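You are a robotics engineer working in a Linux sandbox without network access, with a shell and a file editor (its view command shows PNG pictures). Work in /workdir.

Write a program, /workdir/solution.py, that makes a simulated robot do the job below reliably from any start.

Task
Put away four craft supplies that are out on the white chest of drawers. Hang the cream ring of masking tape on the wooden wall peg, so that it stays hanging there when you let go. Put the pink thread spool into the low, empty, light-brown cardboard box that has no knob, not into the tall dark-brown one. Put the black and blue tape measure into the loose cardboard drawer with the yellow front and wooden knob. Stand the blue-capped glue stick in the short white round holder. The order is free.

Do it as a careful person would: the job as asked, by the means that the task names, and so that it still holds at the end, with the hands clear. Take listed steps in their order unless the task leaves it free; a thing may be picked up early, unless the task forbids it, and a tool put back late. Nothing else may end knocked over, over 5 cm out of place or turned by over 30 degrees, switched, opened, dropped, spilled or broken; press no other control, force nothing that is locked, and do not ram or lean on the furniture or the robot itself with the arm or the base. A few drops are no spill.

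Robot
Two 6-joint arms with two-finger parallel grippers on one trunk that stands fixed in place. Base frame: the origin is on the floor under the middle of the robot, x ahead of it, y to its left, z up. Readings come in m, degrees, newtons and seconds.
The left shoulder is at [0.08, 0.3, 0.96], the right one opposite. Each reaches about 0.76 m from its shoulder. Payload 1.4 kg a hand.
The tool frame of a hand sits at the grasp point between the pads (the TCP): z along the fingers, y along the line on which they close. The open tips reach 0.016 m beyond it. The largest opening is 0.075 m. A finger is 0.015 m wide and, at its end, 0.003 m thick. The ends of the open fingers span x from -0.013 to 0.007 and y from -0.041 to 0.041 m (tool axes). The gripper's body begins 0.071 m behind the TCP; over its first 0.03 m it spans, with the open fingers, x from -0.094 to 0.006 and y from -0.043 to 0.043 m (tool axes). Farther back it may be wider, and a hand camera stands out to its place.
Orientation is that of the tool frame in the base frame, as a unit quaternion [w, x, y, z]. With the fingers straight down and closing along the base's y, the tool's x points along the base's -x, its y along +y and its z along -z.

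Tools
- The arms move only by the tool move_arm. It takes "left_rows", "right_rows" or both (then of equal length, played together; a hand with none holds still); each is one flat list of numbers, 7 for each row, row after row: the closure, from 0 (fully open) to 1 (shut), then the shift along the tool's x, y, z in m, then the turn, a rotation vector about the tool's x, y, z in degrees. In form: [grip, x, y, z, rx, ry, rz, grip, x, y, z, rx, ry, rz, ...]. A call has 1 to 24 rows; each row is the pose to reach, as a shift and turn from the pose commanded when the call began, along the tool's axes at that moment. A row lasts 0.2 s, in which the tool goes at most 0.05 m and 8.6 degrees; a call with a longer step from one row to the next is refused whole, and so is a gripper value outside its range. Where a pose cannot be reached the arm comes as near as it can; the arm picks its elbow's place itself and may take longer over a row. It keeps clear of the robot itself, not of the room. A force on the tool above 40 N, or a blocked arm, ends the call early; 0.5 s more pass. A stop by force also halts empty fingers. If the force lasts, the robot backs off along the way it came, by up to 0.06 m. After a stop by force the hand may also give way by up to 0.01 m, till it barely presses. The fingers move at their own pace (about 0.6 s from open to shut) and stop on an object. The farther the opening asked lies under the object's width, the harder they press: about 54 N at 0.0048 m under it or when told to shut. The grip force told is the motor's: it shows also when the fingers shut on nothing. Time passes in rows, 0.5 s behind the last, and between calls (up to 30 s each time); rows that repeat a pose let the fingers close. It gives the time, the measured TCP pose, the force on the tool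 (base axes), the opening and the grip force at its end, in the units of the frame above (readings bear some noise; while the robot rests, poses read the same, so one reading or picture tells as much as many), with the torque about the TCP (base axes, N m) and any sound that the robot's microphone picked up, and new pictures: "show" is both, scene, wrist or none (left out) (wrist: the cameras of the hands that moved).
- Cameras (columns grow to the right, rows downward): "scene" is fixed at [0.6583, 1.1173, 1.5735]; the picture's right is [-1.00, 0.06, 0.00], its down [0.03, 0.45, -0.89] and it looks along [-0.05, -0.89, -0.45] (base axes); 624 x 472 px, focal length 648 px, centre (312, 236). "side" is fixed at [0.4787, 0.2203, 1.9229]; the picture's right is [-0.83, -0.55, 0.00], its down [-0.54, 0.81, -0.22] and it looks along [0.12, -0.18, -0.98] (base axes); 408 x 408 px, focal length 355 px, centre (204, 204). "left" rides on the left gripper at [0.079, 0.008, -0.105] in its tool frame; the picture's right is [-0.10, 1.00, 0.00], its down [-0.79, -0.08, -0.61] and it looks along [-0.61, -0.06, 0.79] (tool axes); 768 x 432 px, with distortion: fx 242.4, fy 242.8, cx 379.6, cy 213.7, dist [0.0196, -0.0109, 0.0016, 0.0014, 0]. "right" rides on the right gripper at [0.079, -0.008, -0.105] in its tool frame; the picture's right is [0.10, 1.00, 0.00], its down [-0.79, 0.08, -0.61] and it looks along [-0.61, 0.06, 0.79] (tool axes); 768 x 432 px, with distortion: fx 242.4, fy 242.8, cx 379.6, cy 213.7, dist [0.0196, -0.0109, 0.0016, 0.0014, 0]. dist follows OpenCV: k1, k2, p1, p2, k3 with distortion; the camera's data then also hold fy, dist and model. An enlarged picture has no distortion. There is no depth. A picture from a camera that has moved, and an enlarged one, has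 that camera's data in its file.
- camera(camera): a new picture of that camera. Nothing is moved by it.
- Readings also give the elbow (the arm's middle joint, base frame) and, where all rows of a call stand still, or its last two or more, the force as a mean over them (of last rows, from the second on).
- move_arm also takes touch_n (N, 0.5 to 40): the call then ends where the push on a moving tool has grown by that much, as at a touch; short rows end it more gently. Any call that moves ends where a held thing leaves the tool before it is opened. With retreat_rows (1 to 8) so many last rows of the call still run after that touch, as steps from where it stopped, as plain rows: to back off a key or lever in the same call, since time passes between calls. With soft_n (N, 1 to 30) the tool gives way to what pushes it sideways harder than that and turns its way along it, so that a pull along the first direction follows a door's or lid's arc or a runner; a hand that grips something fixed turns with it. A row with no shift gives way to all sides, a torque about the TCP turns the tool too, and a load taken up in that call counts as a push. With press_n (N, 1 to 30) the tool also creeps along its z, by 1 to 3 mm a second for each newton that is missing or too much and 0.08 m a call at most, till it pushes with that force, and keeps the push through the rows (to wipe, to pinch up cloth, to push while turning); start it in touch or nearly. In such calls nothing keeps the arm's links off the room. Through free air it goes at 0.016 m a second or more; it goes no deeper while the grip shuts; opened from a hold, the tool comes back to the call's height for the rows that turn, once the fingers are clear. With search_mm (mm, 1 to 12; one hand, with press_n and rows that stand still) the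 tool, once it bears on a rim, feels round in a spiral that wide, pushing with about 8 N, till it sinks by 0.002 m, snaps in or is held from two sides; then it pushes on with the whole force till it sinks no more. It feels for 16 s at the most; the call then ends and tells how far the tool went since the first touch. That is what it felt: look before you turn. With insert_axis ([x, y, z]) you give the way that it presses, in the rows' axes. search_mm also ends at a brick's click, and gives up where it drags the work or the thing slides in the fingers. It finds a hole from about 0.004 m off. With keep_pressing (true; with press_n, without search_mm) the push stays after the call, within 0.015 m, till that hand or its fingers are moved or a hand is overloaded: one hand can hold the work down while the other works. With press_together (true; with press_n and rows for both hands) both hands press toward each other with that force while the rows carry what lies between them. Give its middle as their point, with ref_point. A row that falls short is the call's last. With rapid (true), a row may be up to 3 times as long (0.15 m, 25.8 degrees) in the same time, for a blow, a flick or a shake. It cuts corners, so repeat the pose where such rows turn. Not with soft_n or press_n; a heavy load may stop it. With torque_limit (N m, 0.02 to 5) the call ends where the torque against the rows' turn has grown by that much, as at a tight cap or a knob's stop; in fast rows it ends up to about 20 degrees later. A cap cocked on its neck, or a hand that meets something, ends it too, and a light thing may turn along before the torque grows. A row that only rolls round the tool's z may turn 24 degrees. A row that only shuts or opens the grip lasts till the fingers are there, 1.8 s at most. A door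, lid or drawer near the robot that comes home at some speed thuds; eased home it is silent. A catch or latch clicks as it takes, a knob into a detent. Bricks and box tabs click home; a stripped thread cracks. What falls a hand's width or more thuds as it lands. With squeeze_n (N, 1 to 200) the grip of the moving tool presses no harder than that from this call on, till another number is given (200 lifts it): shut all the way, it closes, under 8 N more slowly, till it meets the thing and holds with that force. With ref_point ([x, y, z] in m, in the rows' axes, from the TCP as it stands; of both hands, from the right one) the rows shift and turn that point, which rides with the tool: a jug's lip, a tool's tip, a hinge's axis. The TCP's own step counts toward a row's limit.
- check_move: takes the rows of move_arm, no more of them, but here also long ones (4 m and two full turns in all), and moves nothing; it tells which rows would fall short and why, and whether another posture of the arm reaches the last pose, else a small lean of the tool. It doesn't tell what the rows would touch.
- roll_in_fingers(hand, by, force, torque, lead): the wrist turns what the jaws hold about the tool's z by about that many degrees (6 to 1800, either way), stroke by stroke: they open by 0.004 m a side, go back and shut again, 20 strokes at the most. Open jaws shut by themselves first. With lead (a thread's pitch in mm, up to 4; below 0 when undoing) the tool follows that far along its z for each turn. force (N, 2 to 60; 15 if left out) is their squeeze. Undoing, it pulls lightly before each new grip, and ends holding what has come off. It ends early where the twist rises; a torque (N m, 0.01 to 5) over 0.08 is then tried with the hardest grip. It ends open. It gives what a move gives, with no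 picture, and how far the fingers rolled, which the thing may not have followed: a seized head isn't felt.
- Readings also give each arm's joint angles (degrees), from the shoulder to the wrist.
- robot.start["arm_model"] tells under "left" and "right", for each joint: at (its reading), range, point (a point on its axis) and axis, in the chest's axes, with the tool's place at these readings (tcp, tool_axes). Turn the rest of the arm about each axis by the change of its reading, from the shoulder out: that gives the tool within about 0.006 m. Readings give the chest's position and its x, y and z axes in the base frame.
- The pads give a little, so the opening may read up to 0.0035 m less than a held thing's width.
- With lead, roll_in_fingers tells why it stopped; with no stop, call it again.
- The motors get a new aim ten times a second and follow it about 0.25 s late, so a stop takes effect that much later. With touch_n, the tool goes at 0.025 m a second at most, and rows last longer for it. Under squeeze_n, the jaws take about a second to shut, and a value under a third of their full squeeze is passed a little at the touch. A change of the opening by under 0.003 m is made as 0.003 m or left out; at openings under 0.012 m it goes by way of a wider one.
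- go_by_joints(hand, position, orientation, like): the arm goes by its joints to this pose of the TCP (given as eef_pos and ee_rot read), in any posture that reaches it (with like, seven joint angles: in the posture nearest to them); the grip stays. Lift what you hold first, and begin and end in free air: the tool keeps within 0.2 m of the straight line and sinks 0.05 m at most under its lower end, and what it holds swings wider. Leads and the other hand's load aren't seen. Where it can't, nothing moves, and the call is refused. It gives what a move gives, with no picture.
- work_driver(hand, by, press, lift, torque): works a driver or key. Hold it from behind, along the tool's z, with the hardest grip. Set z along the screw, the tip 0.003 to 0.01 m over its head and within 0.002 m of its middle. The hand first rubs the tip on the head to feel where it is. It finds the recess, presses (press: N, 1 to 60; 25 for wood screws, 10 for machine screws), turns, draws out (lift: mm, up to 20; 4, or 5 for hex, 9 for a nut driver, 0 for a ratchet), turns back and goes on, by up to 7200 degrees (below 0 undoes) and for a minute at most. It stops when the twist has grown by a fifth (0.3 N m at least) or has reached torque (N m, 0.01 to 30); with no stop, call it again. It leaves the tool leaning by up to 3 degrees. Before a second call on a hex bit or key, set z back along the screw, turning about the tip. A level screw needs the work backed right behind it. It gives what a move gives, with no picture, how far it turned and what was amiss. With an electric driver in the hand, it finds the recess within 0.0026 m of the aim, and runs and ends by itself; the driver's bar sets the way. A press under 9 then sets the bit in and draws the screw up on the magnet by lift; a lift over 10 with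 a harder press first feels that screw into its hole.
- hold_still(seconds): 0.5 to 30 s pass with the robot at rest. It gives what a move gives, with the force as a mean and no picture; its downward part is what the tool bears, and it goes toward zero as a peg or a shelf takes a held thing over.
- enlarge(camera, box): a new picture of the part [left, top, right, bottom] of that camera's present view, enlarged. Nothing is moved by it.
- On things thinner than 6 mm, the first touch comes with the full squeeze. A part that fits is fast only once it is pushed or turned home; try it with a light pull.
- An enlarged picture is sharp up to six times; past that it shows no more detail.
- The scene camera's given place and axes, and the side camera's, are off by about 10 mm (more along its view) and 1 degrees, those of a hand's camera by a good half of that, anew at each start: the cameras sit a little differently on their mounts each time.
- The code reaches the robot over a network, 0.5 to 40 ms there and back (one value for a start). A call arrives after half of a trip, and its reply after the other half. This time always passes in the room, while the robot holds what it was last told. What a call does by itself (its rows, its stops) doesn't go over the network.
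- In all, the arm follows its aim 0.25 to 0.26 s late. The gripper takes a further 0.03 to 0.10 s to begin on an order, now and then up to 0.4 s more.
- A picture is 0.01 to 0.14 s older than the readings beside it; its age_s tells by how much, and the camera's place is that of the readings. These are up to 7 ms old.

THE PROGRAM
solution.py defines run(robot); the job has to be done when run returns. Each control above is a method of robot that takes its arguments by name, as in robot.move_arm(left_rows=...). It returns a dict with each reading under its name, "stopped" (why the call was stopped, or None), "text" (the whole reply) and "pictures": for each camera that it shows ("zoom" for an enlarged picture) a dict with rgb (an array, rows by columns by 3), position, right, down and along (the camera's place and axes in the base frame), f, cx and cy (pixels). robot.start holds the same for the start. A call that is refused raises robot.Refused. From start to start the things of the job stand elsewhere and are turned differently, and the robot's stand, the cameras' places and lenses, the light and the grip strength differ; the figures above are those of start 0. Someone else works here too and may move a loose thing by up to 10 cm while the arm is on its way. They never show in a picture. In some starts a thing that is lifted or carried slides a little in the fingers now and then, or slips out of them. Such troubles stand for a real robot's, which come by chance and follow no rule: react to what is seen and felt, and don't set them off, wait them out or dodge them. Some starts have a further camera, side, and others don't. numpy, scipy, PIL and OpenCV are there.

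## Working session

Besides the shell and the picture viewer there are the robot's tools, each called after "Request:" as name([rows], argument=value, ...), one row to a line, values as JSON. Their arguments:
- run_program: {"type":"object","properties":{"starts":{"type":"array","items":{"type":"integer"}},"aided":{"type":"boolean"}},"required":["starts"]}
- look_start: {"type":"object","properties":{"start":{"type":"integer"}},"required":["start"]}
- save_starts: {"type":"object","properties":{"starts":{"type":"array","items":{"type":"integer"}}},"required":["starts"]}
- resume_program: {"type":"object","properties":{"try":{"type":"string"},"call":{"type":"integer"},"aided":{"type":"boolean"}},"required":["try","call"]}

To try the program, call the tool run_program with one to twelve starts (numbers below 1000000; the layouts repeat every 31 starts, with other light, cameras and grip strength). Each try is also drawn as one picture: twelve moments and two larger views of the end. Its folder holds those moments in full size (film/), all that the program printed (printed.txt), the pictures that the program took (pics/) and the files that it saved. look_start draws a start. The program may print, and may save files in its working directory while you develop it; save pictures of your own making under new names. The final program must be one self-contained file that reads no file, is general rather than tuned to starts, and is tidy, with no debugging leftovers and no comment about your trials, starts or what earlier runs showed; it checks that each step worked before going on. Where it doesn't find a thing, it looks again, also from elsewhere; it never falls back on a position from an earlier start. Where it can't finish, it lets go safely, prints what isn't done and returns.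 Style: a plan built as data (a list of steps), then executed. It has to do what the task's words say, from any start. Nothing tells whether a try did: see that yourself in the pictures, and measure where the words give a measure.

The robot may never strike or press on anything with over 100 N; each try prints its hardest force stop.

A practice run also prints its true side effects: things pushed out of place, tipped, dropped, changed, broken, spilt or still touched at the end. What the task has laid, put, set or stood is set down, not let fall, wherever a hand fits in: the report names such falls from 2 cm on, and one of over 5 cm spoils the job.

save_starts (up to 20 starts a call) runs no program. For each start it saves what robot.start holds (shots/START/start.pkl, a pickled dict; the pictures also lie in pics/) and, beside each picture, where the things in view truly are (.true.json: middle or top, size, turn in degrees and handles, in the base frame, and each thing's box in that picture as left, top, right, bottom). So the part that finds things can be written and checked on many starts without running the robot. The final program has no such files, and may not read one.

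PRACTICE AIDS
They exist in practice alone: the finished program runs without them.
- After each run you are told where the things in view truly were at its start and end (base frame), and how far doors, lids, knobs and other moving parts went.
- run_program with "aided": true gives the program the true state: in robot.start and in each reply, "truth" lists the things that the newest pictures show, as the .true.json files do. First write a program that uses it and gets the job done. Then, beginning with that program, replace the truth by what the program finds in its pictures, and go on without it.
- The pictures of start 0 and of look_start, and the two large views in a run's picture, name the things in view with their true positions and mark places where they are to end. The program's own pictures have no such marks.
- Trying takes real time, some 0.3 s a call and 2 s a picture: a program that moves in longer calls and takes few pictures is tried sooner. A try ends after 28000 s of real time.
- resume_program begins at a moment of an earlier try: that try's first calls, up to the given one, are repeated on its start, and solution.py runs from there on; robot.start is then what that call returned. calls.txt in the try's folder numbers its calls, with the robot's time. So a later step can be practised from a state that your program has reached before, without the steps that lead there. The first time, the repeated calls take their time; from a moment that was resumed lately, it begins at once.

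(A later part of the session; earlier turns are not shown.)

```bash
cd /workdir && cat src/i_work.py dev/hooks.py dev/lib.py dev/t_world.py dev/t_plan.py dev/mm.py
```

```text
ATTEMPTS = 7
PARKED = np.radians([0, -25, 105, 70, 90, 0])
# Postures high over the chest from which a hand's camera looks at it, from the front and from above.
LOOKOUTS = [(hand, np.radians(posture)) for postures in (
    ([25, -15, 91, 74, 95, 8], [62, -8, 68, 76, 122, -105]),
    ([38, -3, 54, 80, 106, -105], [45, -15, 70, 70, 110, -60], [10, -20, 80, 75, 80, 0]))
    for hand in HANDS for posture in postures]
BRISK, STEADY, GENTLE = 0.04, 0.02, 0.008      # metres a row


class Setback(Exception):
    """Something has not gone as planned, so the step has to be thought over."""


class Hands:
    """Moves the arms and keeps the world up to date with what they read and see."""

    def __init__(self, robot, world):
        self.robot, self.world = robot, world
        self.closure = dict.fromkeys(HANDS, 0)
        self.held_at = {}      # the opening with which each full hand took its load

    def send(self, hand, poses, **options):
        """Plays poses given in the tool's present frame."""
        rows = np.column_stack([np.full(len(poses), self.closure[hand]), place_of(poses), turn_of(poses) / DEG])
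        try:
            reply = self.robot.move_arm(**{f'{hand}_rows': rows.ravel().tolist()}, **options)
        except self.robot.Refused as refusal:
            raise Setback(f'a move was refused: {refusal}')
        self.world.read(reply)
        for name in self.world.things(hand):
            if self.world.opening[hand] < self.held_at[hand] - 8 * MM:
                self.world.forget(name)
                raise Setback(f'the {name} has left the fingers')
        if reply['stopped']:
            raise Setback(f'the arm was stopped: {reply["stopped"]}')

    def follow(self, hand, postures, pace):
        """Goes through closely spaced postures, easing in and out."""
        arm, path = self.world.arms[hand], np.vstack([self.world.posture[hand], postures])
        tools = arm.tool_at(path)
        steps = inv(tools[:-1]) @ tools[1:]
        effort = np.maximum(norm(place_of(steps)) / pace, norm(turn_of(steps)) / (7 * DEG))
        progress = np.concatenate([[0], np.cumsum(effort)])
        count = int(np.ceil(progress[-1] * 1.1)) + 2
        speeds = np.minimum(np.minimum(np.arange(1, count + 1), np.arange(count, 0, -1)), 2)
        marks = np.concatenate([[0], np.cumsum(speeds) / speeds.sum(), [1]]) * progress[-1]
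        tools = arm.tool_at(np.column_stack([np.interp(marks, progress, joint) for joint in path.T]))
        for first in range(0, len(tools) - 1, 24):
            self.send(hand, inv(tools[first]) @ tools[first + 1:first + 25])

    def swing(self, hand, posture):
        self.follow(hand, np.linspace(self.world.posture[hand], posture, 30), BRISK)

    def travel(self, hand, posture):
        """Goes to a posture round whatever is in the way."""
        if norm(posture - self.world.posture[hand]) > 5 * DEG:
            path, room = route(self.world, hand, posture)
            if room < 0:
                raise Setback('there is no free way')
            self.follow(hand, path, BRISK * (0.75 if self.world.things(hand) else 1))

    def reach(self, hand, target, pace=STEADY, tolerance=2 * MM):
        """Goes straight to a true pose of the tool, and makes up for the joints' give."""
        for _ in range(3):
            start = self.world.tool(hand)
            step = inv(start) @ target
            if norm(place_of(step)) < tolerance and norm(turn_of(step)) < tolerance / 0.08:
                break
            shares = np.linspace(0.1, 1, 10)[:, None]
            postures, _ = self.world.posture_for(hand, start @ pose(shares * place_of(step), shares * turn_of(step)))
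            self.follow(hand, postures, pace)

    def set_jaws(self, hand, opening, **options):
        self.closure[hand] = float(np.clip(1 - opening / JAW_SPAN, 0, 1))
        self.send(hand, pose(np.zeros((6 if options else 3, 3))), **options)

    def picture(self, hand):
        return Picture(self.robot.camera(camera=hand)['pictures'][hand])

    def look(self, hand):
        """Takes a picture, learns from it and checks the things in it."""
        view = self.world.absorb(hand, self.picture(hand))
        finder = Finder(self.world, [view])
        for name in self.world.things(hand):
            finder.follow(name, doubt(4, 7))
        finder.review([name for name in self.world.things() if name not in self.world.stowed])
        return view


class Worker:
    """Carries out steps, checking each move and starting over after a setback."""

    def __init__(self, robot):
        self.world = World(robot.start)
        self.hands = Hands(robot, self.world)
        self.way_back = None      # while a hand is down among things: the hand and a free pose

    def get_bearings(self):
        """Raises the hands and finds the chest and everything on it."""
        world, hands = self.world, self.hands
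        for hand in HANDS:
            hands.reach(hand, shifted(world.tool(hand), (-0.03, 0, 0.13)), BRISK, tolerance=0.03)
            hands.swing(hand, PARKED)
        shots = []
        for hand in HANDS:
            for posture in [posture for side, posture in LOOKOUTS[:4] if side == hand]:
                hands.swing(hand, posture)
                shots.append((hand, world.posture[hand], hands.picture(hand)))
            hands.swing(hand, PARKED)

        def studied(study):
            present, views = dict(world.posture), []
            for hand, world.posture[hand], picture in shots:
                views.append(study(hand, picture))
            world.posture = present
            return views
        world.find_chest(studied(world.view))
        studied(world.absorb)
        for names in (['glue', 'measure', 'ring', 'tumbler', 'peg'], list(KINDS)):
            finder = Finder(world, studied(world.absorb))
            finder.find([name for name in names if name in world.missing], 2 * RESTING_DOUBT)
        studied(world.absorb)

    def bring_up(self, hand, posture):
        """Moves a hand to a posture, with the other out of its way."""
        self.hands.travel(HANDS[hand == 'left'], PARKED)
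        self.hands.travel(hand, posture)

    def search(self, names):
        """Looks for missing things from one place after another."""
        views = []
        for hand, posture in LOOKOUTS:
            if not self.world.missing & set(names):
                return
            self.bring_up(hand, posture)
            views = [*views[-2:], self.hands.look(hand)]
            Finder(self.world, views).find(self.world.missing & set(names))
        if self.world.missing & set(names):
            raise Setback(f'cannot find the {" or the ".join(self.world.missing & set(names))}')

    def watch(self, hand, names, planned):
        """Looks, and gives up the plan if what it was made for has changed."""
        self.hands.look(hand)
        for name, before in planned.items():
            change = inv(before) @ self.world.estimate(name)
            strayed = norm(middle_of(name, change) - KINDS[name].centre) > 0.01
            swung = name in names and norm(turn_of(change)) > 12 * DEG
            if strayed or swung or name in self.world.missing & set(names):
                raise Setback(f'the {name} is not where it was')

    def snapshot(self):
        return {name: self.world.estimate(name) for name in KINDS if name in self.world.anchors}

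    def take(self, step):
        world, hands = self.world, self.hands
        plans = [Planner(world, hand, step.thing, step.goal, grip).whole() for hand in HANDS for grip in step.grips]
        plan = min(plans, key=lambda plan: plan.cost)
        if plan.cost >= IMPOSSIBLE:
            raise Setback(f'there is no way to take the {step.thing} to the {step.goal.name}')
        hand, planned = plan.hand, self.snapshot()

        def aim(share):
            grasp, way, _ = plan.grip.taking(world.estimate(step.thing), plan.take[None])
            return shifted(world.estimate(step.thing) @ grasp, share * way)[0]
        self.bring_up(hand, world.posture_for(hand, aim(1))[0])
        self.watch(hand, [step.thing], planned)
        self.way_back = hand, aim(1)
        hands.set_jaws(hand, plan.grip.taking(pose(), plan.take[None])[2][0])
        hands.reach(hand, aim(1), tolerance=5 * MM)
        for share in (0.5, 0):
            hands.reach(hand, aim(share), STEADY if share else GENTLE)
            self.watch(hand, [step.thing], planned)
        hands.reach(hand, aim(0), GENTLE)
        self.grasp(step, plan)
        self.back_off()
        return plan

    def grasp(self, step, plan):
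        world, hand = self.world, plan.hand
        opening, before = world.opening[hand], world.tool(hand)
        self.hands.set_jaws(hand, 0, squeeze_n=step.squeeze)
        if abs(world.opening[hand] - plan.grip.width * MM) > 6 * MM:
            self.hands.set_jaws(hand, opening)
            raise Setback(f'the jaws did not shut on the {step.thing}')
        held = inv(before) @ world.estimate(step.thing)
        pinched = apply(held @ turned(Z, plan.take[3]), plan.take[None, :3])[0]
        world.put(step.thing, shifted(held, -Y * pinched[1]), HELD_DOUBT / 2, hand)
        self.hands.held_at[hand] = world.opening[hand]

    def deliver(self, step, plan):
        world, hands, hand = self.world, self.hands, plan.hand
        hands.look(hand)
        plan = Planner(world, hand, step.thing, step.goal, plan.grip).rest_of(plan)
        if plan.cost >= IMPOSSIBLE:
            raise Setback(f'the {step.thing} cannot be brought to the {step.goal.name} in this grip')
        names, planned = [step.thing, step.goal.name], self.snapshot()

        def aim(hover, way_in=0, way_out=0):
            grasp = inv(world.estimate(step.thing))
            rest, inward, outward, _ = step.goal.setting(world.estimate(step.goal.name), step.thing, grasp, plan.put[None])
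            return shifted(rest @ grasp, hover * step.goal.hover * Z + way_in * inward + way_out * outward)[0]
        self.bring_up(hand, world.posture_for(hand, aim(1, 1))[0])
        self.watch(hand, names, planned)
        self.way_back = hand, aim(1, 1)
        for share in (0.85, 0.4, 0):
            hands.reach(hand, aim(1, share))
            self.watch(hand, names, planned)
        hands.reach(hand, aim(0), GENTLE)
        self.way_back = hand, aim(0, way_out=1)
        self.release(hand)
        self.back_off()
        self.confirm(step, [hands.look(hand)])

    def release(self, hand):
        for name in self.world.things(hand):
            self.world.put(name, self.world.pose_of(name), LOOSE_DOUBT)
            self.world.stowed.add(name)
        self.hands.set_jaws(hand, self.world.opening[hand] + 2 * RELEASE_GAP + 2 * MM)

    def back_off(self):
        if self.way_back:
            (hand, target), self.way_back = self.way_back, None
            self.hands.reach(hand, target, tolerance=0.01)

    def confirm(self, step, views):
        """Checks that a thing which was let go shows at its goal."""
        world = self.world
        score = Finder(world, views).follow(step.thing, doubt(8, 12))
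        if score < GONE or not self.is_done(step):
            world.stowed.discard(step.thing)
            world.forget(step.thing)
            raise Setback(f'the {step.thing} does not show at the {step.goal.name}')

    def is_done(self, step):
        world = self.world
        return (not world.missing & {step.thing, step.goal.name} and not world.holders[step.thing]
                and step.goal.holds(world.estimate(step.goal.name), step.thing, world.estimate(step.thing)))

    def carry_out(self, step):
        world, plan = self.world, None
        for _ in range(ATTEMPTS):
            try:
                self.back_off()
                for hand in HANDS:
                    if not world.things(hand) and self.hands.closure[hand] == 1:
                        self.hands.set_jaws(hand, JAW_SPAN)
                        Finder(world, [self.hands.look(hand)]).find(world.missing & {step.thing})
                self.search([step.thing, step.goal.name])
                if self.is_done(step):
                    world.stowed.add(step.thing)
                    return
                if not world.holders[step.thing]:
                    plan = self.take(step)
                self.deliver(step, plan)
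                return
            except Setback as setback:
                print(f'Setback: {setback}.')

    def finish(self):
        self.back_off()
        for hand in HANDS:
            self.hands.travel(hand, PARKED)


def run(robot):
    worker = Worker(robot)
    worker.get_bearings()
    for step in STEPS:
        worker.carry_out(step)
    worker.finish()
    for step in STEPS:
        print(f'{"Done" if worker.is_done(step) else "Not done"}: {step.words}.')


# ===== development hooks (not part of the final program) =====
import pickle, time, traceback
np.set_printoptions(precision=1,suppress=True,linewidth=200)
_LOG=open('dev.txt','w'); _REC=[]; _T0=time.process_time()
def dlog(*a): print('[%3.0f]'%(time.process_time()-_T0),*a,file=_LOG,flush=True)
_NAMES={'masking tape':'ring','thread spool':'spool','brown cardboard box':'box','tape measure':'measure','unfitted cardboard drawer':'drawer','glue stick':'glue','short cardboard holder':'holder'}
class _Spy:
    def __init__(s,r): s.r=r; s.start=r.start; s.Refused=r.Refused; s.truth={}; s.n=0; s.peg=None; s.note(r.start); _REC.append(('start',{},r.start)); s.last=r.start
    def note(s,o):
        s.fresh=[]
        for t in o.get('truth') or []:
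            if t['name']=='wall peg': s.peg=np.array(t['top'])
            if t['name'] in _NAMES and 'centre' in t: s.truth[_NAMES[t['name']]]=t; s.fresh.append(_NAMES[t['name']])
    def __getattr__(s,name):
        def call(**kw):
            s.n+=1; o=getattr(s.r,name)(**kw); s.note(o); _REC.append((name,kw,o))
            if name=='move_arm':
                s.last=o; h='left' if 'left_rows' in kw else 'right'; R=np.reshape(kw[h+'_rows'],(-1,7))
                dlog('  #%d'%s.n,h[0],'t%.1f'%o['t'],len(R),'rows to',R[-1,1:4]/MM,R[-1,4:],'F',np.array(o[h+'_wrist_force']),'w%.1f g%.0f'%(o[h+'_grip_width']/MM,o[h+'_grasp_force']),o['stopped'] or '', *[l for l in o['text'].split('\n') if 'short' in l or 'sound' in l or 'heard' in l])
            return o
        return call
def _wrap(cls,name,after):
    f=getattr(cls,name)
    def g(s,*a,**k):
        r=f(s,*a,**k); after(s,r,*a,**k); return r
    setattr(cls,name,g)
def _after_look(s,view,hand):
    w=s.world; F=Finder(w,[view]); p=view.picture; B=w.bodies(hand); spy=s.robot
    im=np.ascontiguousarray(p.rgb[:,:,::-1].astype(np.uint8)); o=Outline(p,B,[n for n in B if n!='palm'])
    for q in o.pixel.round().astype(int): im[q[1],q[0]]=(0,255,0)
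    cv2.putText(im,'#%d %s'%(spy.n,hand),(5,425),0,0.6,(0,255,255),1); cv2.imwrite('look_%03d.png'%spy.n,im); out=[]
    for n in KINDS:
        if n not in w.anchors: continue
        sh,sc=F.evidence(n,w.pose_of(n))
        if sh>0.3 or n in w.missing or w.holders[n]:
            e=''
            if n in spy.fresh and spy.peg is not None:
                c=np.array(spy.truth[n]['centre'])-(spy.peg-[0.792,0.255,1.121]+[0.368,0.1785,0.84]); d=(middle_of(n,w.pose_of(n))-c)/MM
                if w.holders[n] or norm(d)>3.5: e='(%.0f %.0f %.0f|%.0f/%s)'%(*d,np.degrees(np.arccos(w.pose_of(n)[2,2].clip(-1,1))),spy.truth[n]['tilt'])
            out.append('%s%s %.1f/%.2f%s'%('!'*(n in w.missing)+'*'*bool(w.holders[n]),n[:3],sh,sc,e))
    dlog('LOOK #%d'%spy.n,*out)
_wrap(Hands,'look',_after_look)
_wrap(Hands,'reach',lambda s,r,hand,target,*a,**k:dlog('   off',(place_of(s.world.tool(hand))-place_of(target))/MM,turn_of(s.world.tool(hand)@inv(target))/DEG))
_wrap(Planner,'whole',lambda s,p:dlog('PLAN',s.thing,s.hand,'%.1f'%p.cost,*([p.take[:3]/MM,'pitch %.0f gap %.0f lean %.0f'%(p.take[5]/DEG,p.take[7]/MM,p.put[2]/DEG),p.put[3:]/MM] if p.cost<IMPOSSIBLE else [])))
_wrap(Planner,'rest_of',lambda s,p,old:dlog('REPLAN',s.thing,'%.1f lean %.0f'%(p.cost,p.put[2]/DEG),p.put[3:]/MM))
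_wrap(Worker,'get_bearings',lambda s,r:dlog('BEARINGS missing',s.world.missing,*['%s%s'%(n,place_of(s.world.estimate(n))/MM) for n in s.world.things()]))
_put=World.put
def _put2(s,key,T,*a,**k):
    if key in KINDS: dlog('   put',key,middle_of(key,T)/MM,'tilt %.0f'%np.degrees(np.arccos(T[2,2].clip(-1,1))),a[1:] )
    _put(s,key,T,*a,**k)
World.put=_put2
_route=route
def route(w,h,e):
    r=_route(w,h,e); dlog('ROUTE',h,'room %.0f'%(r[1]/MM)); return r
_si=Setback.__init__
Setback.__init__=lambda s,m:(dlog('SETBACK',m),_si(s,m))[1]
_run=run
def run(robot):
    try: _run(_Spy(robot))
    except Exception: dlog(traceback.format_exc()); print(traceback.format_exc()[-600:])
    finally:
        for _,_,o in _REC[:1]: o['pictures']={k:v for k,v in o['pictures'].items() if k in HANDS}
        pickle.dump(_REC,open('log.pkl','wb')); dlog('END')
import pickle,glob,json,sys,os,time
for _f in sorted(glob.glob('/workdir/src/[a-z]_*.py')):
    if os.path.basename(_f)[0]<=os.environ.get('UPTO','z'): exec(compile(open(_f).read(),_f,'exec'))
np.set_printoptions(precision=3,suppress=True,linewidth=170)
NAMES={'masking tape':'ring','thread spool':'spool','brown cardboard box':'box','tape measure':'measure','unfitted cardboard drawer':'drawer','glue stick':'glue','short cardboard holder':'holder'}
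def true_poses(truth):
    out={}
    for t in truth:
        if t['name']=='wall peg': out['peg']=np.array(t['top'])
        n=NAMES.get(t['name'])
        if n and 'centre' in t:
            c=np.array(t['centre']); yaw=t['yaw']*DEG; c[2]=t['foot_top_z'][0]
            if n=='drawer': yaw-=np.pi/2; c[:2]-=0.008*np.array([np.cos(yaw),np.sin(yaw)])
            out[n]=pose(c,Z*yaw)
    return out
def overlay(pic,o,scale=1,im=None):
    im=cv2.resize(pic.rgb[:,:,::-1].astype(np.uint8),None,fx=scale,fy=scale,interpolation=cv2.INTER_CUBIC) if im is None else im
    for p in o.pixel:
        u,v=((p+0.5)*scale).astype(int); im[v:v+1+(scale>1),u:u+1+(scale>1)]=(0,255,0)
    return im
def grid(ims,n,path):
    H=max(i.shape[0] for i in ims);W=max(i.shape[1] for i in ims); o=[]
    for i in ims:
        c=np.zeros((H,W,3),np.uint8); c[:i.shape[0],:i.shape[1]]=i; o.append(c)
    while len(o)%n:o.append(np.zeros_like(o[0]))
    cv2.imwrite(path,np.vstack([np.hstack(o[i:i+n]) for i in range(0,len(o),n)]))
def read_tool(o,h):
    w,x,y,z=o[h+'_ee_rot']; return pose(o[h+'_eef_pos'],Rotation.from_quat([x,y,z,w]).as_rotvec())
def nominal_mount(start,h):
    m=start['arm_model'][h]; d=start['pictures'][h]
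    return inv(frame(np.add(m['tcp'],start['chest position']),*m['tool_axes']))@frame(d['position'],d['right'],d['down'],d['along'])
exec(open('/workdir/dev/lib.py').read())
def truth_world(L):
    T=true_poses(sum([o.get('truth',[]) for t,k,o in L],[])); o=T['peg']-[0.792,0.255,1.121]; W=dict(T)
    W['tumbler']=pose(o+[0.74,0.10,0.84]); W['tall box']=pose(o+[0.77,-0.15,0.84],Z*np.pi/2); W['peg']=pose(o+[0.839,0.255,1.116]); W['stamp']=pose(o+[0.58,-0.32,0.84],Z*np.pi/2)
    C=pose(o+[0.368,0.1785,0.84]); return {k:inv(C)@v for k,v in W.items()},C
def shots(L):
    last=L[0][2]
    for t,k,o in L[1:]:
        if 'left_joint angles' in o: last=o
        if t in('survey','near'): yield t,k['camera'],last,o['pictures'][k['camera']]
def perr(n,T,W):
    E=inv(W[n])@T; r=KINDS[n].repeats; y=np.degrees(np.arctan2(E[1,0],E[0,0])); y=(y+r/2)%r-r/2 if r else 0
    return '%s(%.0f %.0f %.0f|%.0f t%.0f)'%(n,*((place_of(T)-place_of(W[n]))/MM),y,np.degrees(np.arccos(min(1,E[2,2]))))
if __name__=='__main__':
  ims=[]
  for s in sys.argv[1:]:
    L=pickle.load(open(f'/workdir/runs/005_start{s}/log.pkl','rb')); W,C=truth_world(L); S=list(shots(L)); w=World(L[0][2]); views=[]; t0=time.time()
    sv=[x for x in S if x[0]=='survey']
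    for i in (2,0,7,8):
        t,h,rep,d=sv[i]; w.read(rep); p=Picture(d)
        if not views: w.find_chest(h,p); print('stand',place_of(w.estimate('stand')@C)/MM,turn_of(w.estimate('stand'))/DEG)
        views.append(w.absorb(h,p)); ims.append(overlay(p,Outline(p,w.bodies(h),['chest',*FINGERS])))
    print('stand',place_of(w.estimate('stand')@C)/MM,turn_of(w.estimate('stand'))/DEG,time.time()-t0)
    for n in KINDS:
        t0=time.time(); f=sorted(w.best_pose(n,views),key=lambda a:-a[0]); w.put(n,f[0][1],RESTING_DOUBT)
        other=[a for a in f if norm(place_of(a[1])-place_of(f[0][1]))>0.04]
        print(' ',perr(n,f[0][1],W),'%.2f %.2f'%f[0][2][1:],'next','%.2f %.2f '%other[0][2][1:]+perr(n,other[0][1],W) if other else '')
    for t,h,rep,d in S:
        if t!='near': continue
        w.read(rep); p=Picture(d); v=w.absorb(h,p); E={n:w.evidence(n,w.estimate(n),[v]) for n in KINDS}
        print(h[0],' '.join('%s %.1f/%.2f/%.2f'%(n[:3],*e) for n,e in E.items() if e[0]>0.3))
    print(*[perr(n,w.estimate(n),W) for n in KINDS])
__name__='x'; exec(open('/workdir/dev/t_world.py').read())
def true_world(s):
    d=pickle.load(open(f'/workdir/shots/{s}/start.pkl','rb')) if 0 else None
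    L=pickle.load(open(f'/workdir/runs/005_start{s}/log.pkl','rb')); W,C=truth_world(L); w=World(L[0][2]); w.put('stand',inv(C),doubt(1,0.1))
    for n in KINDS: w.put(n,W[n],doubt(1,1))
    return w
def att(T):
    z=T[:3,2]; return 'p%s tilt%.0f az%.0f camz%.2f'%(np.round(place_of(T)/MM).astype(int),np.degrees(np.arccos(-z[2])),np.degrees(np.arctan2(z[1],z[0])),T[2,0])
def describe(w,st,p):
    P=Planner(w,p.hand,st.thing,st.goal,p.grip); g,l1,_=P.take_leg(p.take[None]); l2,c=P.put_leg(g,p.put[None]); o=''
    for tools,op,obs,_,loads in(l1,l2):
        q,f=w.posture_for(p.hand,tools); o+='\n      %s free%.0f room%.0f load%.0f q%s'%(att(tools[0,0]),f.min()/DEG,arm_room(w,p.hand,obs,q,op).min()/MM,P.others.room(apply(loads,P.skin)).min()/MM,np.round(q[0,0]/DEG).astype(int))
    return '%s %s cost %.1f pinch%s gap%.0f lean%.0f put%s'%(st.thing,p.hand,p.cost,np.round(p.take[:3]/MM),p.take[7]/MM,p.put[2]/DEG,np.round(p.put[3:]/MM))+o
if len(sys.argv)>1 and sys.argv[0].endswith('t_plan.py'):
  for s in sys.argv[1:]:
    w=true_world(s); print('start',s)
    for st in STEPS:
        t0=time.time(); ps=sorted([Planner(w,h,st.thing,st.goal,g).whole() for h in HANDS for g in st.grips],key=lambda p:p.cost); p=ps[0]
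        print(' ',describe(w,st,p),[round(p.cost,1) for p in ps],'%.1fs'%(time.time()-t0))
        g=p.grip.taking(w.estimate(st.thing),p.take[None])[0]; w.put(st.thing,st.goal.setting(w.estimate(st.goal.name),st.thing,g,p.put[None])[0][0],doubt(1,1))
import sys,cv2,numpy as np
out=sys.argv[1]; n=int(sys.argv[2]); ims=[cv2.imread(f) for f in sys.argv[3:]]
H=max(i.shape[0] for i in ims);W=max(i.shape[1] for i in ims)
o=[]
for f,i in zip(sys.argv[3:],ims):
    c=np.zeros((H,W,3),np.uint8); c[:i.shape[0],:i.shape[1]]=i; cv2.putText(c,f.split('/')[-1][:-4],(5,H-8),0,0.6,(0,255,255),1); o.append(c)
while len(o)%n:o.append(np.zeros_like(o[0]))
cv2.imwrite(out,np.vstack([np.hstack(o[i:i+n]) for i in range(0,len(o),n)]))
```

```bash
cd /workdir && ls runs runs/007_start9 | head -80; cd runs/007_start9 && python ../../dev/mm.py ../../view/a.png 2 look_025.png look_029.png look_064.png look_076.png look_086.png look_090.png look_120.png look_132.png; grep -E "LOOK|SETBACK|put|BEAR" dev.txt | cut -c1-220
```

```text
runs:
003_start0
004_start0
005_start0
005_start1
005_start22
005_start3
005_start8
005_start9
006_start8
007_start9

runs/007_start9:
calls.txt
dev.txt
film
film.png
log.pkl
look_020.png
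look_025.png
look_029.png
look_035.png
look_037.png
look_041.png
look_043.png
look_047.png
look_053.png
look_056.png
look_060.png
look_064.png
look_068.png
look_070.png
look_073.png
look_076.png
look_078.png
look_080.png
look_083.png
look_086.png
look_090.png
look_094.png
look_095.png
look_098.png
look_102.png
look_104.png
look_106.png
look_108.png
look_111.png
look_113.png
look_116.png
look_120.png
look_123.png
look_126.png
look_132.png
look_137.png
look_139.png
look_146.png
look_149.png
look_154.png
look_156.png
look_159.png
look_162.png
look_164.png
look_170.png
pics
printed.txt
solution.py
[  7]    put tumbler [375.9 -80.8  65. ] tilt 0 ()
[  7]    put glue [  51.7 -300.2   48.8] tilt 0 ()
[  7]    put ring [215.7 -69.5  12.5] tilt 0 ()
[  7]    put measure [ 72.2 -50.5  33.2] tilt 0 ()
[  7]    put peg [441.8  78.6 268.2] tilt 0 ()
[ 14]    put box [ 252.  -349.1   25. ] tilt 0 ()
[ 14]    put drawer [  73.5 -158.2   27.5] tilt 0 ()
[ 14]    put tall box [ 406.2 -332.    54. ] tilt 0 ()
[ 14]    put holder [ 108.1 -390.6   47.5] tilt 0 ()
[ 14]    put stamp [ 240.  -749.    39.5] tilt 0 ()
[ 14]    put spool [ 154.9 -250.7   20. ] tilt 0 ()
[ 16] BEARINGS missing set() spool[ 153.9 -250.1   -0. ] glue[  52.4 -299.3    0.1] measure[ 71.5 -49.8   0.3] ring[212.1 -69.4   0.1] tumbler[370.9 -79.2   0.5] holder[ 111.5 -389.     0. ] tall box[ 401.1 -329.     0.2
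[ 24]    put measure [ 69.8 -49.8  33.2] tilt 0 ()
[ 24] LOOK #20 spo 0.4/0.40 glu 0.6/0.23 mea 0.8/0.30 rin 0.8/0.35 tum 0.8/0.42 hol 0.3/0.44 dra 0.7/0.50 box 0.6/0.56
[ 26]    put measure [ 64.7 -49.4  33.2] tilt 0 ()
[ 26] LOOK #25 spo 0.4/0.35 mea 0.8/0.22(-7 0 0|0/1) rin 0.8/0.31 tum 0.4/0.41 dra 0.7/0.50 box 0.5/0.54
[ 27] LOOK #29 mea 0.7/0.28(-4 -0 0|0/1) rin 0.5/0.13 dra 0.6/0.52 box 0.4/0.56
[ 27]    put measure [ 7.8  0.  13.8] tilt 151 ('left',)
[ 27] LOOK #35 spo 0.4/0.41 glu 0.6/0.25 *mea 0.7/0.35(-3 -0 2|2/1) tum 0.5/0.35 hol 0.3/0.41 tal 0.4/0.50 dra 0.8/0.49 box 0.6/0.52
[ 29] LOOK #37 spo 0.7/0.24 glu 0.7/0.38 *mea 0.7/0.30(-2 0 2|2/3) rin 0.8/0.21 hol 0.7/0.54 dra 0.3/0.34 box 0.7/0.52 sta 0.4/0.28
[ 30] LOOK #41 spo 0.7/0.33 glu 0.9/0.38 *mea 0.7/0.23(-2 -0 2|0/1) rin 0.8/0.27 hol 0.6/0.56 dra 0.5/0.38 box 0.7/0.53
[ 31] LOOK #43 spo 0.7/0.35 glu 0.9/0.36 *mea 0.7/0.28(-2 0 2|0/1) rin 0.7/0.33 hol 0.5/0.52 dra 0.6/0.27 box 0.6/0.55
[ 32] LOOK #47 spo 0.7/0.40 glu 0.8/0.34 *mea 0.5/0.28(-3 0 1|0/1) rin 0.6/0.40 hol 0.5/0.45 dra 0.6/0.27 box 0.5/0.60
[ 32]    put measure [  83.5 -159.1   38.9] tilt 0 ()
[ 33] LOOK #53 spo 0.7/0.30 glu 0.9/0.38 mea 0.6/0.27(-2 0 3|1/1) rin 0.8/0.25 hol 0.7/0.50 dra 0.6/0.28 box 0.7/0.54
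[ 41] LOOK #56 spo 0.7/0.18 glu 0.9/0.32 mea 0.5/0.38 rin 0.7/0.43 tum 0.4/0.51 hol 0.7/0.46 tal 0.5/0.37 dra 0.6/0.45 box 0.6/0.61 sta 1.0/0.16 peg 1.0/0.42
[ 42] LOOK #60 spo 0.7/0.17 glu 0.9/0.30 mea 0.5/0.42 rin 0.6/0.44 tum 0.5/0.53 hol 0.6/0.48 tal 0.5/0.43 dra 0.7/0.41 box 0.4/0.62 sta 1.0/0.16 peg 1.0/0.46
[ 44] LOOK #64 spo 0.5/0.09 glu 0.9/0.24 mea 0.4/0.43 rin 0.4/0.40 tum 0.5/0.51 hol 0.5/0.41 dra 0.6/0.50 sta 1.0/0.15 peg 0.6/0.47
[ 44]    put glue [15.1  0.1 34.8] tilt 150 ('right',)
[ 45] LOOK #68 spo 0.7/0.18 *glu 0.9/0.17(-1 -0 0|1/1) mea 0.5/0.38 rin 0.7/0.42 tum 0.8/0.56 hol 0.8/0.51 dra 0.6/0.45 sta 1.0/0.16 peg 0.9/0.47
[ 49] LOOK #70 spo 0.6/0.22 *glu 0.9/0.34(0 -1 -0|3/3) rin 0.8/0.47 tum 0.8/0.54 hol 0.5/0.20 box 0.5/0.47 sta 1.0/0.18 peg 1.0/0.45
[ 50] LOOK #73 spo 0.7/0.25 *glu 0.9/0.39(-0 -1 0|2/3) rin 0.7/0.46 tum 0.8/0.55 hol 0.6/0.15 box 0.5/0.42 sta 1.0/0.20 peg 0.8/0.45
[ 51]    put glue [ 8.1 -0.5 35.6] tilt 171 ('right',)
[ 52] LOOK #76 spo 0.7/0.25 *glu 0.8/0.16(6 -2 2|19/3) rin 0.6/0.43 tum 0.8/0.58 hol 0.6/0.08 box 0.4/0.54 sta 1.0/0.18 peg 0.8/0.43
[ 52] SETBACK the glue is not where it was
[ 53]    put glue [12.1  0.9 43. ] tilt 148 ('right',)
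[ 53] LOOK #78 spo 0.7/0.24 *glu 0.9/0.34(7 -1 -6|5/3) rin 0.8/0.45 tum 0.8/0.56 hol 0.6/0.15 tal 0.3/0.41 box 0.5/0.43 sta 1.0/0.17 peg 0.9/0.45
[ 56] LOOK #80 spo 0.7/0.25 *glu 0.9/0.34(6 -0 -6|2/1) rin 0.7/0.46 tum 0.8/0.56 hol 0.6/0.19 tal 0.3/0.46 box 0.5/0.42 sta 1.0/0.18 peg 1.0/0.42
[ 58] LOOK #83 spo 0.7/0.23 *glu 0.9/0.33(5 -1 -5|2/1) rin 0.7/0.45 tum 0.8/0.56 hol 0.6/0.20 box 0.5/0.51 sta 1.0/0.20 peg 0.9/0.43
[ 59] LOOK #86 spo 0.7/0.26 *glu 0.9/0.14(5 -1 -4|2/1) rin 0.5/0.42 tum 0.8/0.60 hol 0.6/0.13 box 0.4/0.54 sta 1.0/0.19 peg 0.8/0.45
[ 61] LOOK #90 spo 0.7/0.34 *glu 0.9/0.03(4 -1 -4|2/1) rin 0.4/0.41 tum 0.7/0.58 !hol 0.7/0.06 box 0.4/0.25 sta 1.0/0.14 peg 0.6/0.37
[ 61] SETBACK the holder is not where it was
[ 62] LOOK #94 spo 0.6/0.25 *glu 0.2/0.00(5 1 -3|3/3) mea 0.5/0.08 rin 0.9/0.37 tum 0.8/0.38 hol 0.8/0.33 dra 0.7/0.37 box 0.8/0.51 sta 1.0/0.17
[ 63] LOOK #95 spo 0.7/0.30 *glu 0.9/0.24(5 -0 -4|4/3) mea 0.4/0.31 rin 0.6/0.42 tum 0.8/0.57 hol 0.6/0.34 dra 0.7/0.50 box 0.3/0.43 sta 0.9/0.24 peg 1.0/0.41
[ 65] LOOK #98 spo 0.7/0.24 *glu 0.9/0.36(4 0 -4|2/2) mea 0.3/0.40 rin 0.8/0.46 tum 0.8/0.59 hol 0.6/0.14 box 0.5/0.43 sta 1.0/0.21 peg 1.0/0.43
[ 67] LOOK #102 spo 0.7/0.25 *glu 0.9/0.35(3 -0 -3|2/2) rin 0.8/0.45 tum 0.8/0.59 hol 0.6/0.15 box 0.4/0.47 sta 1.0/0.20 peg 1.0/0.44
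[ 68]    put glue [ 4.   0.7 50.2] tilt 164 ('right',)
[ 68] LOOK #104 spo 0.7/0.29 *glu 0.8/0.16(17 -0 -8|12/2) rin 0.7/0.45 tum 0.8/0.60 hol 0.6/0.08 box 0.3/0.52 sta 1.0/0.19 peg 1.0/0.44
[ 68] SETBACK the glue is not where it was
[ 69]    put glue [ 6.3  2.7 59.7] tilt 143 ('right',)
[ 70] LOOK #106 spo 0.7/0.24 *glu 0.9/0.31(20 2 -18|8/1) rin 0.8/0.47 tum 0.8/0.60 hol 0.6/0.15 box 0.5/0.31 sta 1.0/0.20 peg 1.0/0.44
[ 73] LOOK #108 spo 0.7/0.23 *glu 0.9/0.30(21 1 -16|1/6) rin 0.8/0.47 tum 0.8/0.58 hol 0.5/0.28 box 0.5/0.43 sta 1.0/0.20 peg 1.0/0.43
[ 74] LOOK #111 spo 0.7/0.27 *glu 0.9/0.31(22 1 -16|2/6) rin 0.8/0.47 tum 0.8/0.59 hol 0.5/0.23 box 0.4/0.58 sta 1.0/0.21 peg 1.0/0.44
[ 75] LOOK #113 spo 0.7/0.28 *glu 0.8/0.15(22 2 -16|1/6) rin 0.7/0.48 tum 0.8/0.58 hol 0.6/0.14 box 0.4/0.53 sta 1.0/0.20 peg 1.0/0.44
[ 77] LOOK #116 spo 0.7/0.32 *glu 0.5/0.04(22 2 -15|1/7) rin 0.6/0.48 tum 0.7/0.60 hol 0.6/0.08 sta 1.0/0.16 peg 1.0/0.44
[ 77]    put glue [ 125.6 -387.3   53.1] tilt 1 ()
[ 78] LOOK #120 spo 0.6/0.25 glu 0.6/0.01(14 0 1|2/0) rin 0.8/0.48 tum 0.8/0.58 hol 0.5/0.13 tal 0.5/0.43 box 0.7/0.61 sta 0.9/0.22 peg 1.0/0.45
[ 78] SETBACK the glue does not show at the holder
[ 80] LOOK #123 spo 0.5/0.33 mea 0.5/0.08 rin 0.9/0.37 tum 0.8/0.41 hol 0.8/0.15 dra 0.7/0.32 box 0.8/0.50 sta 1.0/0.15
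[ 80]    put glue [ 246.2 -548.3   12. ] tilt 90 ()
[ 80] SETBACK there is no way to take the glue to the holder
[ 81] SETBACK there is no way to take the glue to the holder
[ 81] SETBACK there is no way to take the glue to the holder
[ 87] LOOK #126 spo 0.8/0.25 mea 0.4/0.44 rin 0.6/0.54 tum 0.8/0.65 tal 0.3/0.68 dra 0.5/0.37 box 0.4/0.63
[ 88]    put spool [ 246.9 -245.4   15. ] tilt 90 ()
[ 88] LOOK #132 spo 0.7/0.21(-0 7 -5|90/0) mea 0.4/0.40 tum 0.6/0.59 dra 0.5/0.48 box 0.4/0.67
[ 88] SETBACK the spool is not where it was
[ 89] SETBACK there is no way to take the spool to the box
[ 90] SETBACK there is no way to take the spool to the box
[ 91] SETBACK there is no way to take the spool to the box
[ 92] SETBACK there is no way to take the spool to the box
[ 93] SETBACK there is no way to take the spool to the box
[ 93] SETBACK there is no way to take the spool to the box
[ 98]    put spool [ 247.8 -254.1   20. ] tilt 0 ()
[ 99] LOOK #137 spo 0.8/0.26 rin 0.8/0.20 tum 0.5/0.35 tal 0.6/0.48
[ 99] SETBACK the spool is not where it was
[103] LOOK #139 rin 0.9/0.36 tum 0.5/0.49
[103] LOOK #146 rin 0.8/0.29 tum 0.4/0.57
[104] LOOK #149 rin 0.7/0.28 tum 0.3/0.56
[104]    put ring [  2.4 -46.9  15.3] tilt 155 ('left',)
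[105] LOOK #154 *rin 0.7/0.41(-0 -1 -1|1/0) tum 0.4/0.51
[106] LOOK #156 *rin 0.7/0.46(-0 -0 -0|91/90) peg 0.7/0.31
[107] LOOK #159 *rin 0.7/0.43(-1 -1 -0|91/91) peg 0.6/0.30
[108] LOOK #162 *rin 0.7/0.36(-1 -0 0|91/91) peg 0.6/0.20
[108] LOOK #164 *rin 0.7/0.36(-0 -0 -0|91/90) peg 0.5/0.19
[108]    put ring [433.   76.1 243. ] tilt 91 ()
[109] LOOK #170 rin 0.8/0.31 peg 0.4/0.20
```

View /workdir/start0/pics/000_scene.png

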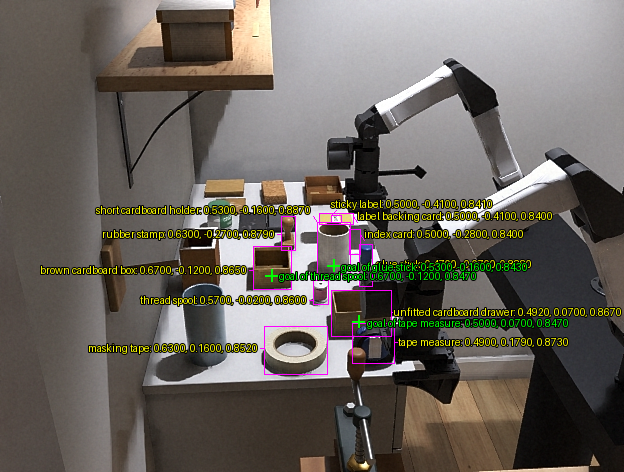

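View /workdir/view/a.png

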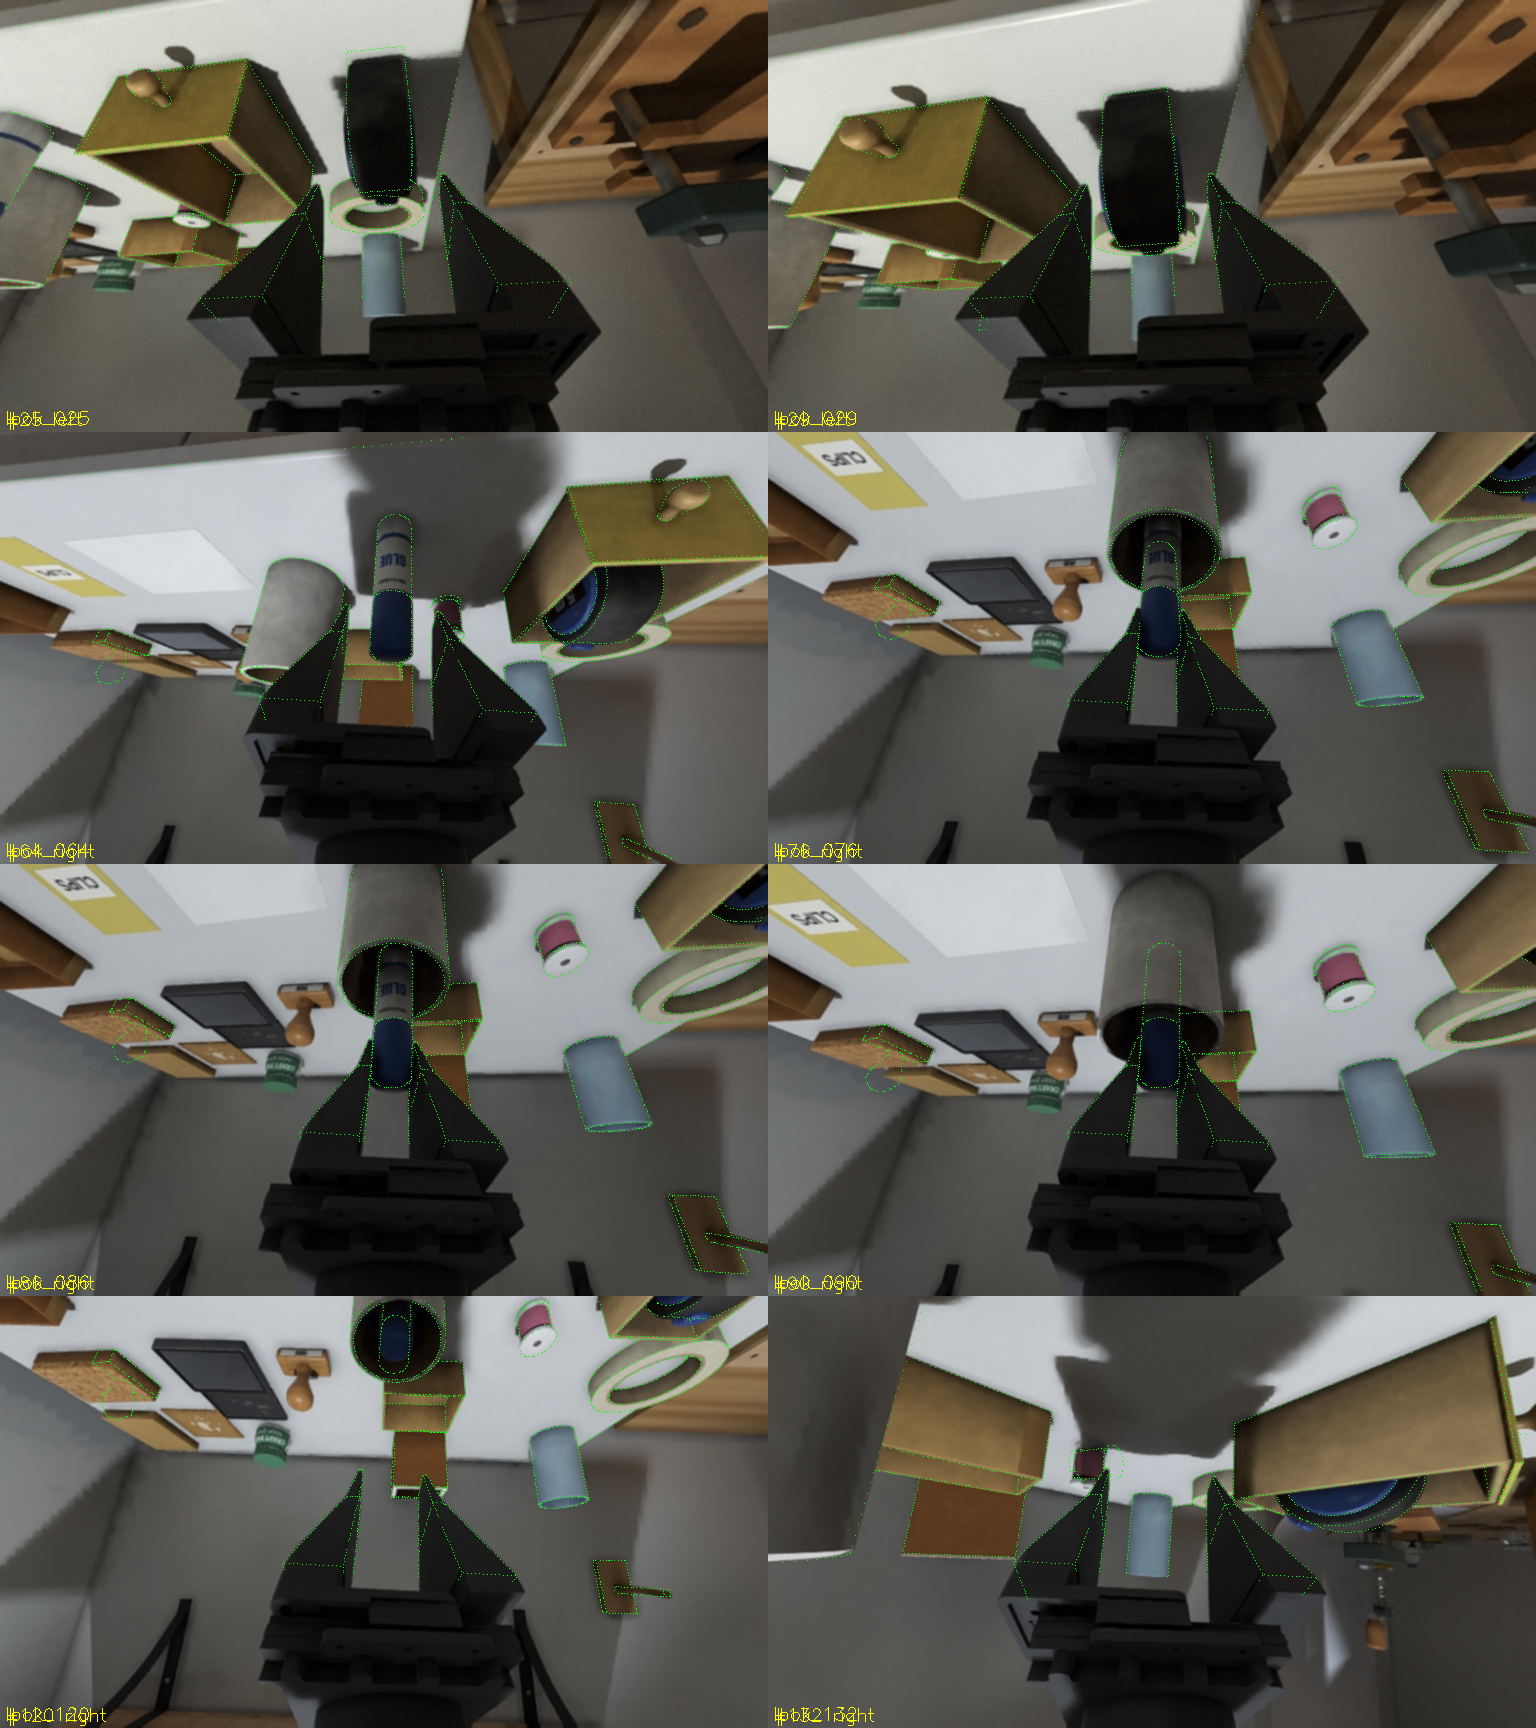

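```bash
cd /workdir && df -h . | tail -1; du -sh runs/*; ls runs/007_start9/pics | head -12; cat runs/007_start9/pics/$(ls runs/007_start9/pics | grep json | head -1); head -30 runs/007_start9/calls.txt | cut -c1-150; python - <<'E'
import pickle
L=pickle.load(open('runs/007_start9/log.pkl','rb'))
for t,k,o in L:
    if t=='camera':
        for x in o['truth']: print(x)
        print(o.keys()); print(o['text']); break
E
```

```text
/dev/vda        252G  2.2G   80G   3% /
26M	runs/003_start0
31M	runs/004_start0
30M	runs/005_start0
40M	runs/005_start1
40M	runs/005_start22
40M	runs/005_start3
42M	runs/005_start8
39M	runs/005_start9
39M	runs/006_start8
90M	runs/007_start9
000_left.json
000_left.png
000_right.json
000_right.png
000_scene.json
000_scene.png
000_side.json
000_side.png
007_left.json
007_left.png
011_left.json
011_left.png
{"position": [0.3193, 0.3089, 0.9891], "right": [0.1023, 0.9947, 0.0093], "down": [0.7802, -0.0861, 0.6195], "along": [0.6171, -0.0562, -0.7849], "f": 242.4, "cx": 379.6, "cy": 213.7, "fy": 242.8, "dist": [0.0196, -0.0109, 0.0016, 0.0014, 0], "model": "radial", "age_s": 0.078}1 1.9 s move_arm
2 4.1 s move_arm
3 6.0 s move_arm
4 8.1 s move_arm
5 9.8 s move_arm
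6 9.9 s camera
7 15.2 s move_arm
8 16.0 s move_arm
9 16.0 s camera
10 21.4 s move_arm
11 22.5 s move_arm
12 24.2 s move_arm
13 24.2 s camera
14 29.6 s move_arm
15 30.3 s move_arm
16 30.3 s camera
17 35.7 s move_arm
18 36.8 s move_arm
19 61.2 s move_arm
20 61.2 s camera
21 64.4 s move_arm
22 66.2 s move_arm
23 67.5 s move_arm
24 68.8 s move_arm
25 68.8 s camera
26 72.8 s move_arm
27 74.1 s move_arm
28 75.4 s move_arm
29 75.4 s camera
30 77.5 s move_arm
{'name': 'masking tape', 'centre': [0.58, 0.11, 0.852], 'size': [0.112, 0.112, 0.025], 'yaw': -90.0, 'tilt': 0, 'foot_top_z': [0.84, 0.865]}
{'name': 'wall peg', 'top': [0.792, 0.255, 1.121], 'size': [0.012, 0.08], 'yaw': -90.0}
{'name': 'thread spool', 'centre': [0.52, -0.07, 0.86], 'size': [0.03, 0.03, 0.04], 'yaw': -90.0, 'tilt': 0, 'foot_top_z': [0.84, 0.88]}
{'name': 'brown cardboard box', 'centre': [0.62, -0.17, 0.865], 'size': [0.1, 0.08, 0.05], 'yaw': -90.0, 'tilt': 0, 'foot_top_z': [0.84, 0.89]}
{'name': 'tape measure', 'centre': [0.44, 0.129, 0.873], 'size': [0.072, 0.032, 0.067], 'yaw': 0.0, 'tilt': 1, 'foot_top_z': [0.84, 0.907]}
{'name': 'unfitted cardboard drawer', 'centre': [0.442, 0.02, 0.867], 'size': [0.08, 0.121, 0.055], 'yaw': -90.0, 'tilt': 0, 'foot_top_z': [0.84, 0.895]}
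{'name': 'glue stick', 'centre': [0.42, -0.12, 0.888], 'size': [0.025, 0.024, 0.097], 'yaw': -90.0, 'tilt': 0, 'foot_top_z': [0.84, 0.937]}
{'name': 'short cardboard holder', 'top': [0.48, -0.21, 0.843], 'size': [0.06, 0.06], 'yaw': -90.0}
{'name': 'index card', 'centre': [0.45, -0.33, 0.84], 'size': [0.127, 0.076, 0.0], 'yaw': -88.0, 'tilt': 0, 'foot_top_z': [0.84, 0.84]}
{'name': 'short cardboard holder', 'centre': [0.48, -0.21, 0.887], 'size': [0.072, 0.072, 0.095], 'yaw': -90.0, 'tilt': 0, 'foot_top_z': [0.84, 0.935]}
{'name': 'press screw handle', 'centre': [0.51, 0.439, 0.998], 'handles': [[0.51, 0.392, 1.042]], 'moves': 'turns', 'axis': [0.0, 0.0, -1.0], 'pivot': [0.51, 0.46, 1.01], 'now': 0.0, 'shut_open': [0.0, 2520.0]}
{'name': 'sticky label', 'centre': [0.45, -0.46, 0.841], 'size': [0.045, 0.022, 0.0], 'yaw': -90.0, 'tilt': 0, 'foot_top_z': [0.84, 0.841]}
{'name': 'label backing card', 'centre': [0.45, -0.46, 0.84], 'size': [0.06, 0.085, 0.0], 'yaw': -90.0, 'tilt': 0, 'foot_top_z': [0.84, 0.84]}
{'name': 'rubber stamp', 'centre': [0.58, -0.32, 0.879], 'size': [0.062, 0.032, 0.078], 'yaw': -90.0, 'tilt': 0, 'foot_top_z': [0.84, 0.918], 'handles': [[0.58, -0.32, 0.901]]}
{'name': 'pencil', 'centre': [0.22, 0.368, 0.764], 'size': [0.172, 0.008, 0.008], 'yaw': -4.0, 'tilt': 0, 'foot_top_z': [0.76, 0.768]}
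{'name': 'press platen', 'centre': [0.51, 0.46, 0.848], 'moves': 'slides', 'axis': [0.0, 0.0, -1.0], 'now': 0.0, 'shut_open': [0.0, 0.056]}
dict_keys(['stopped', 'text', 'taken', 'truth', 'pictures'])
taken
```

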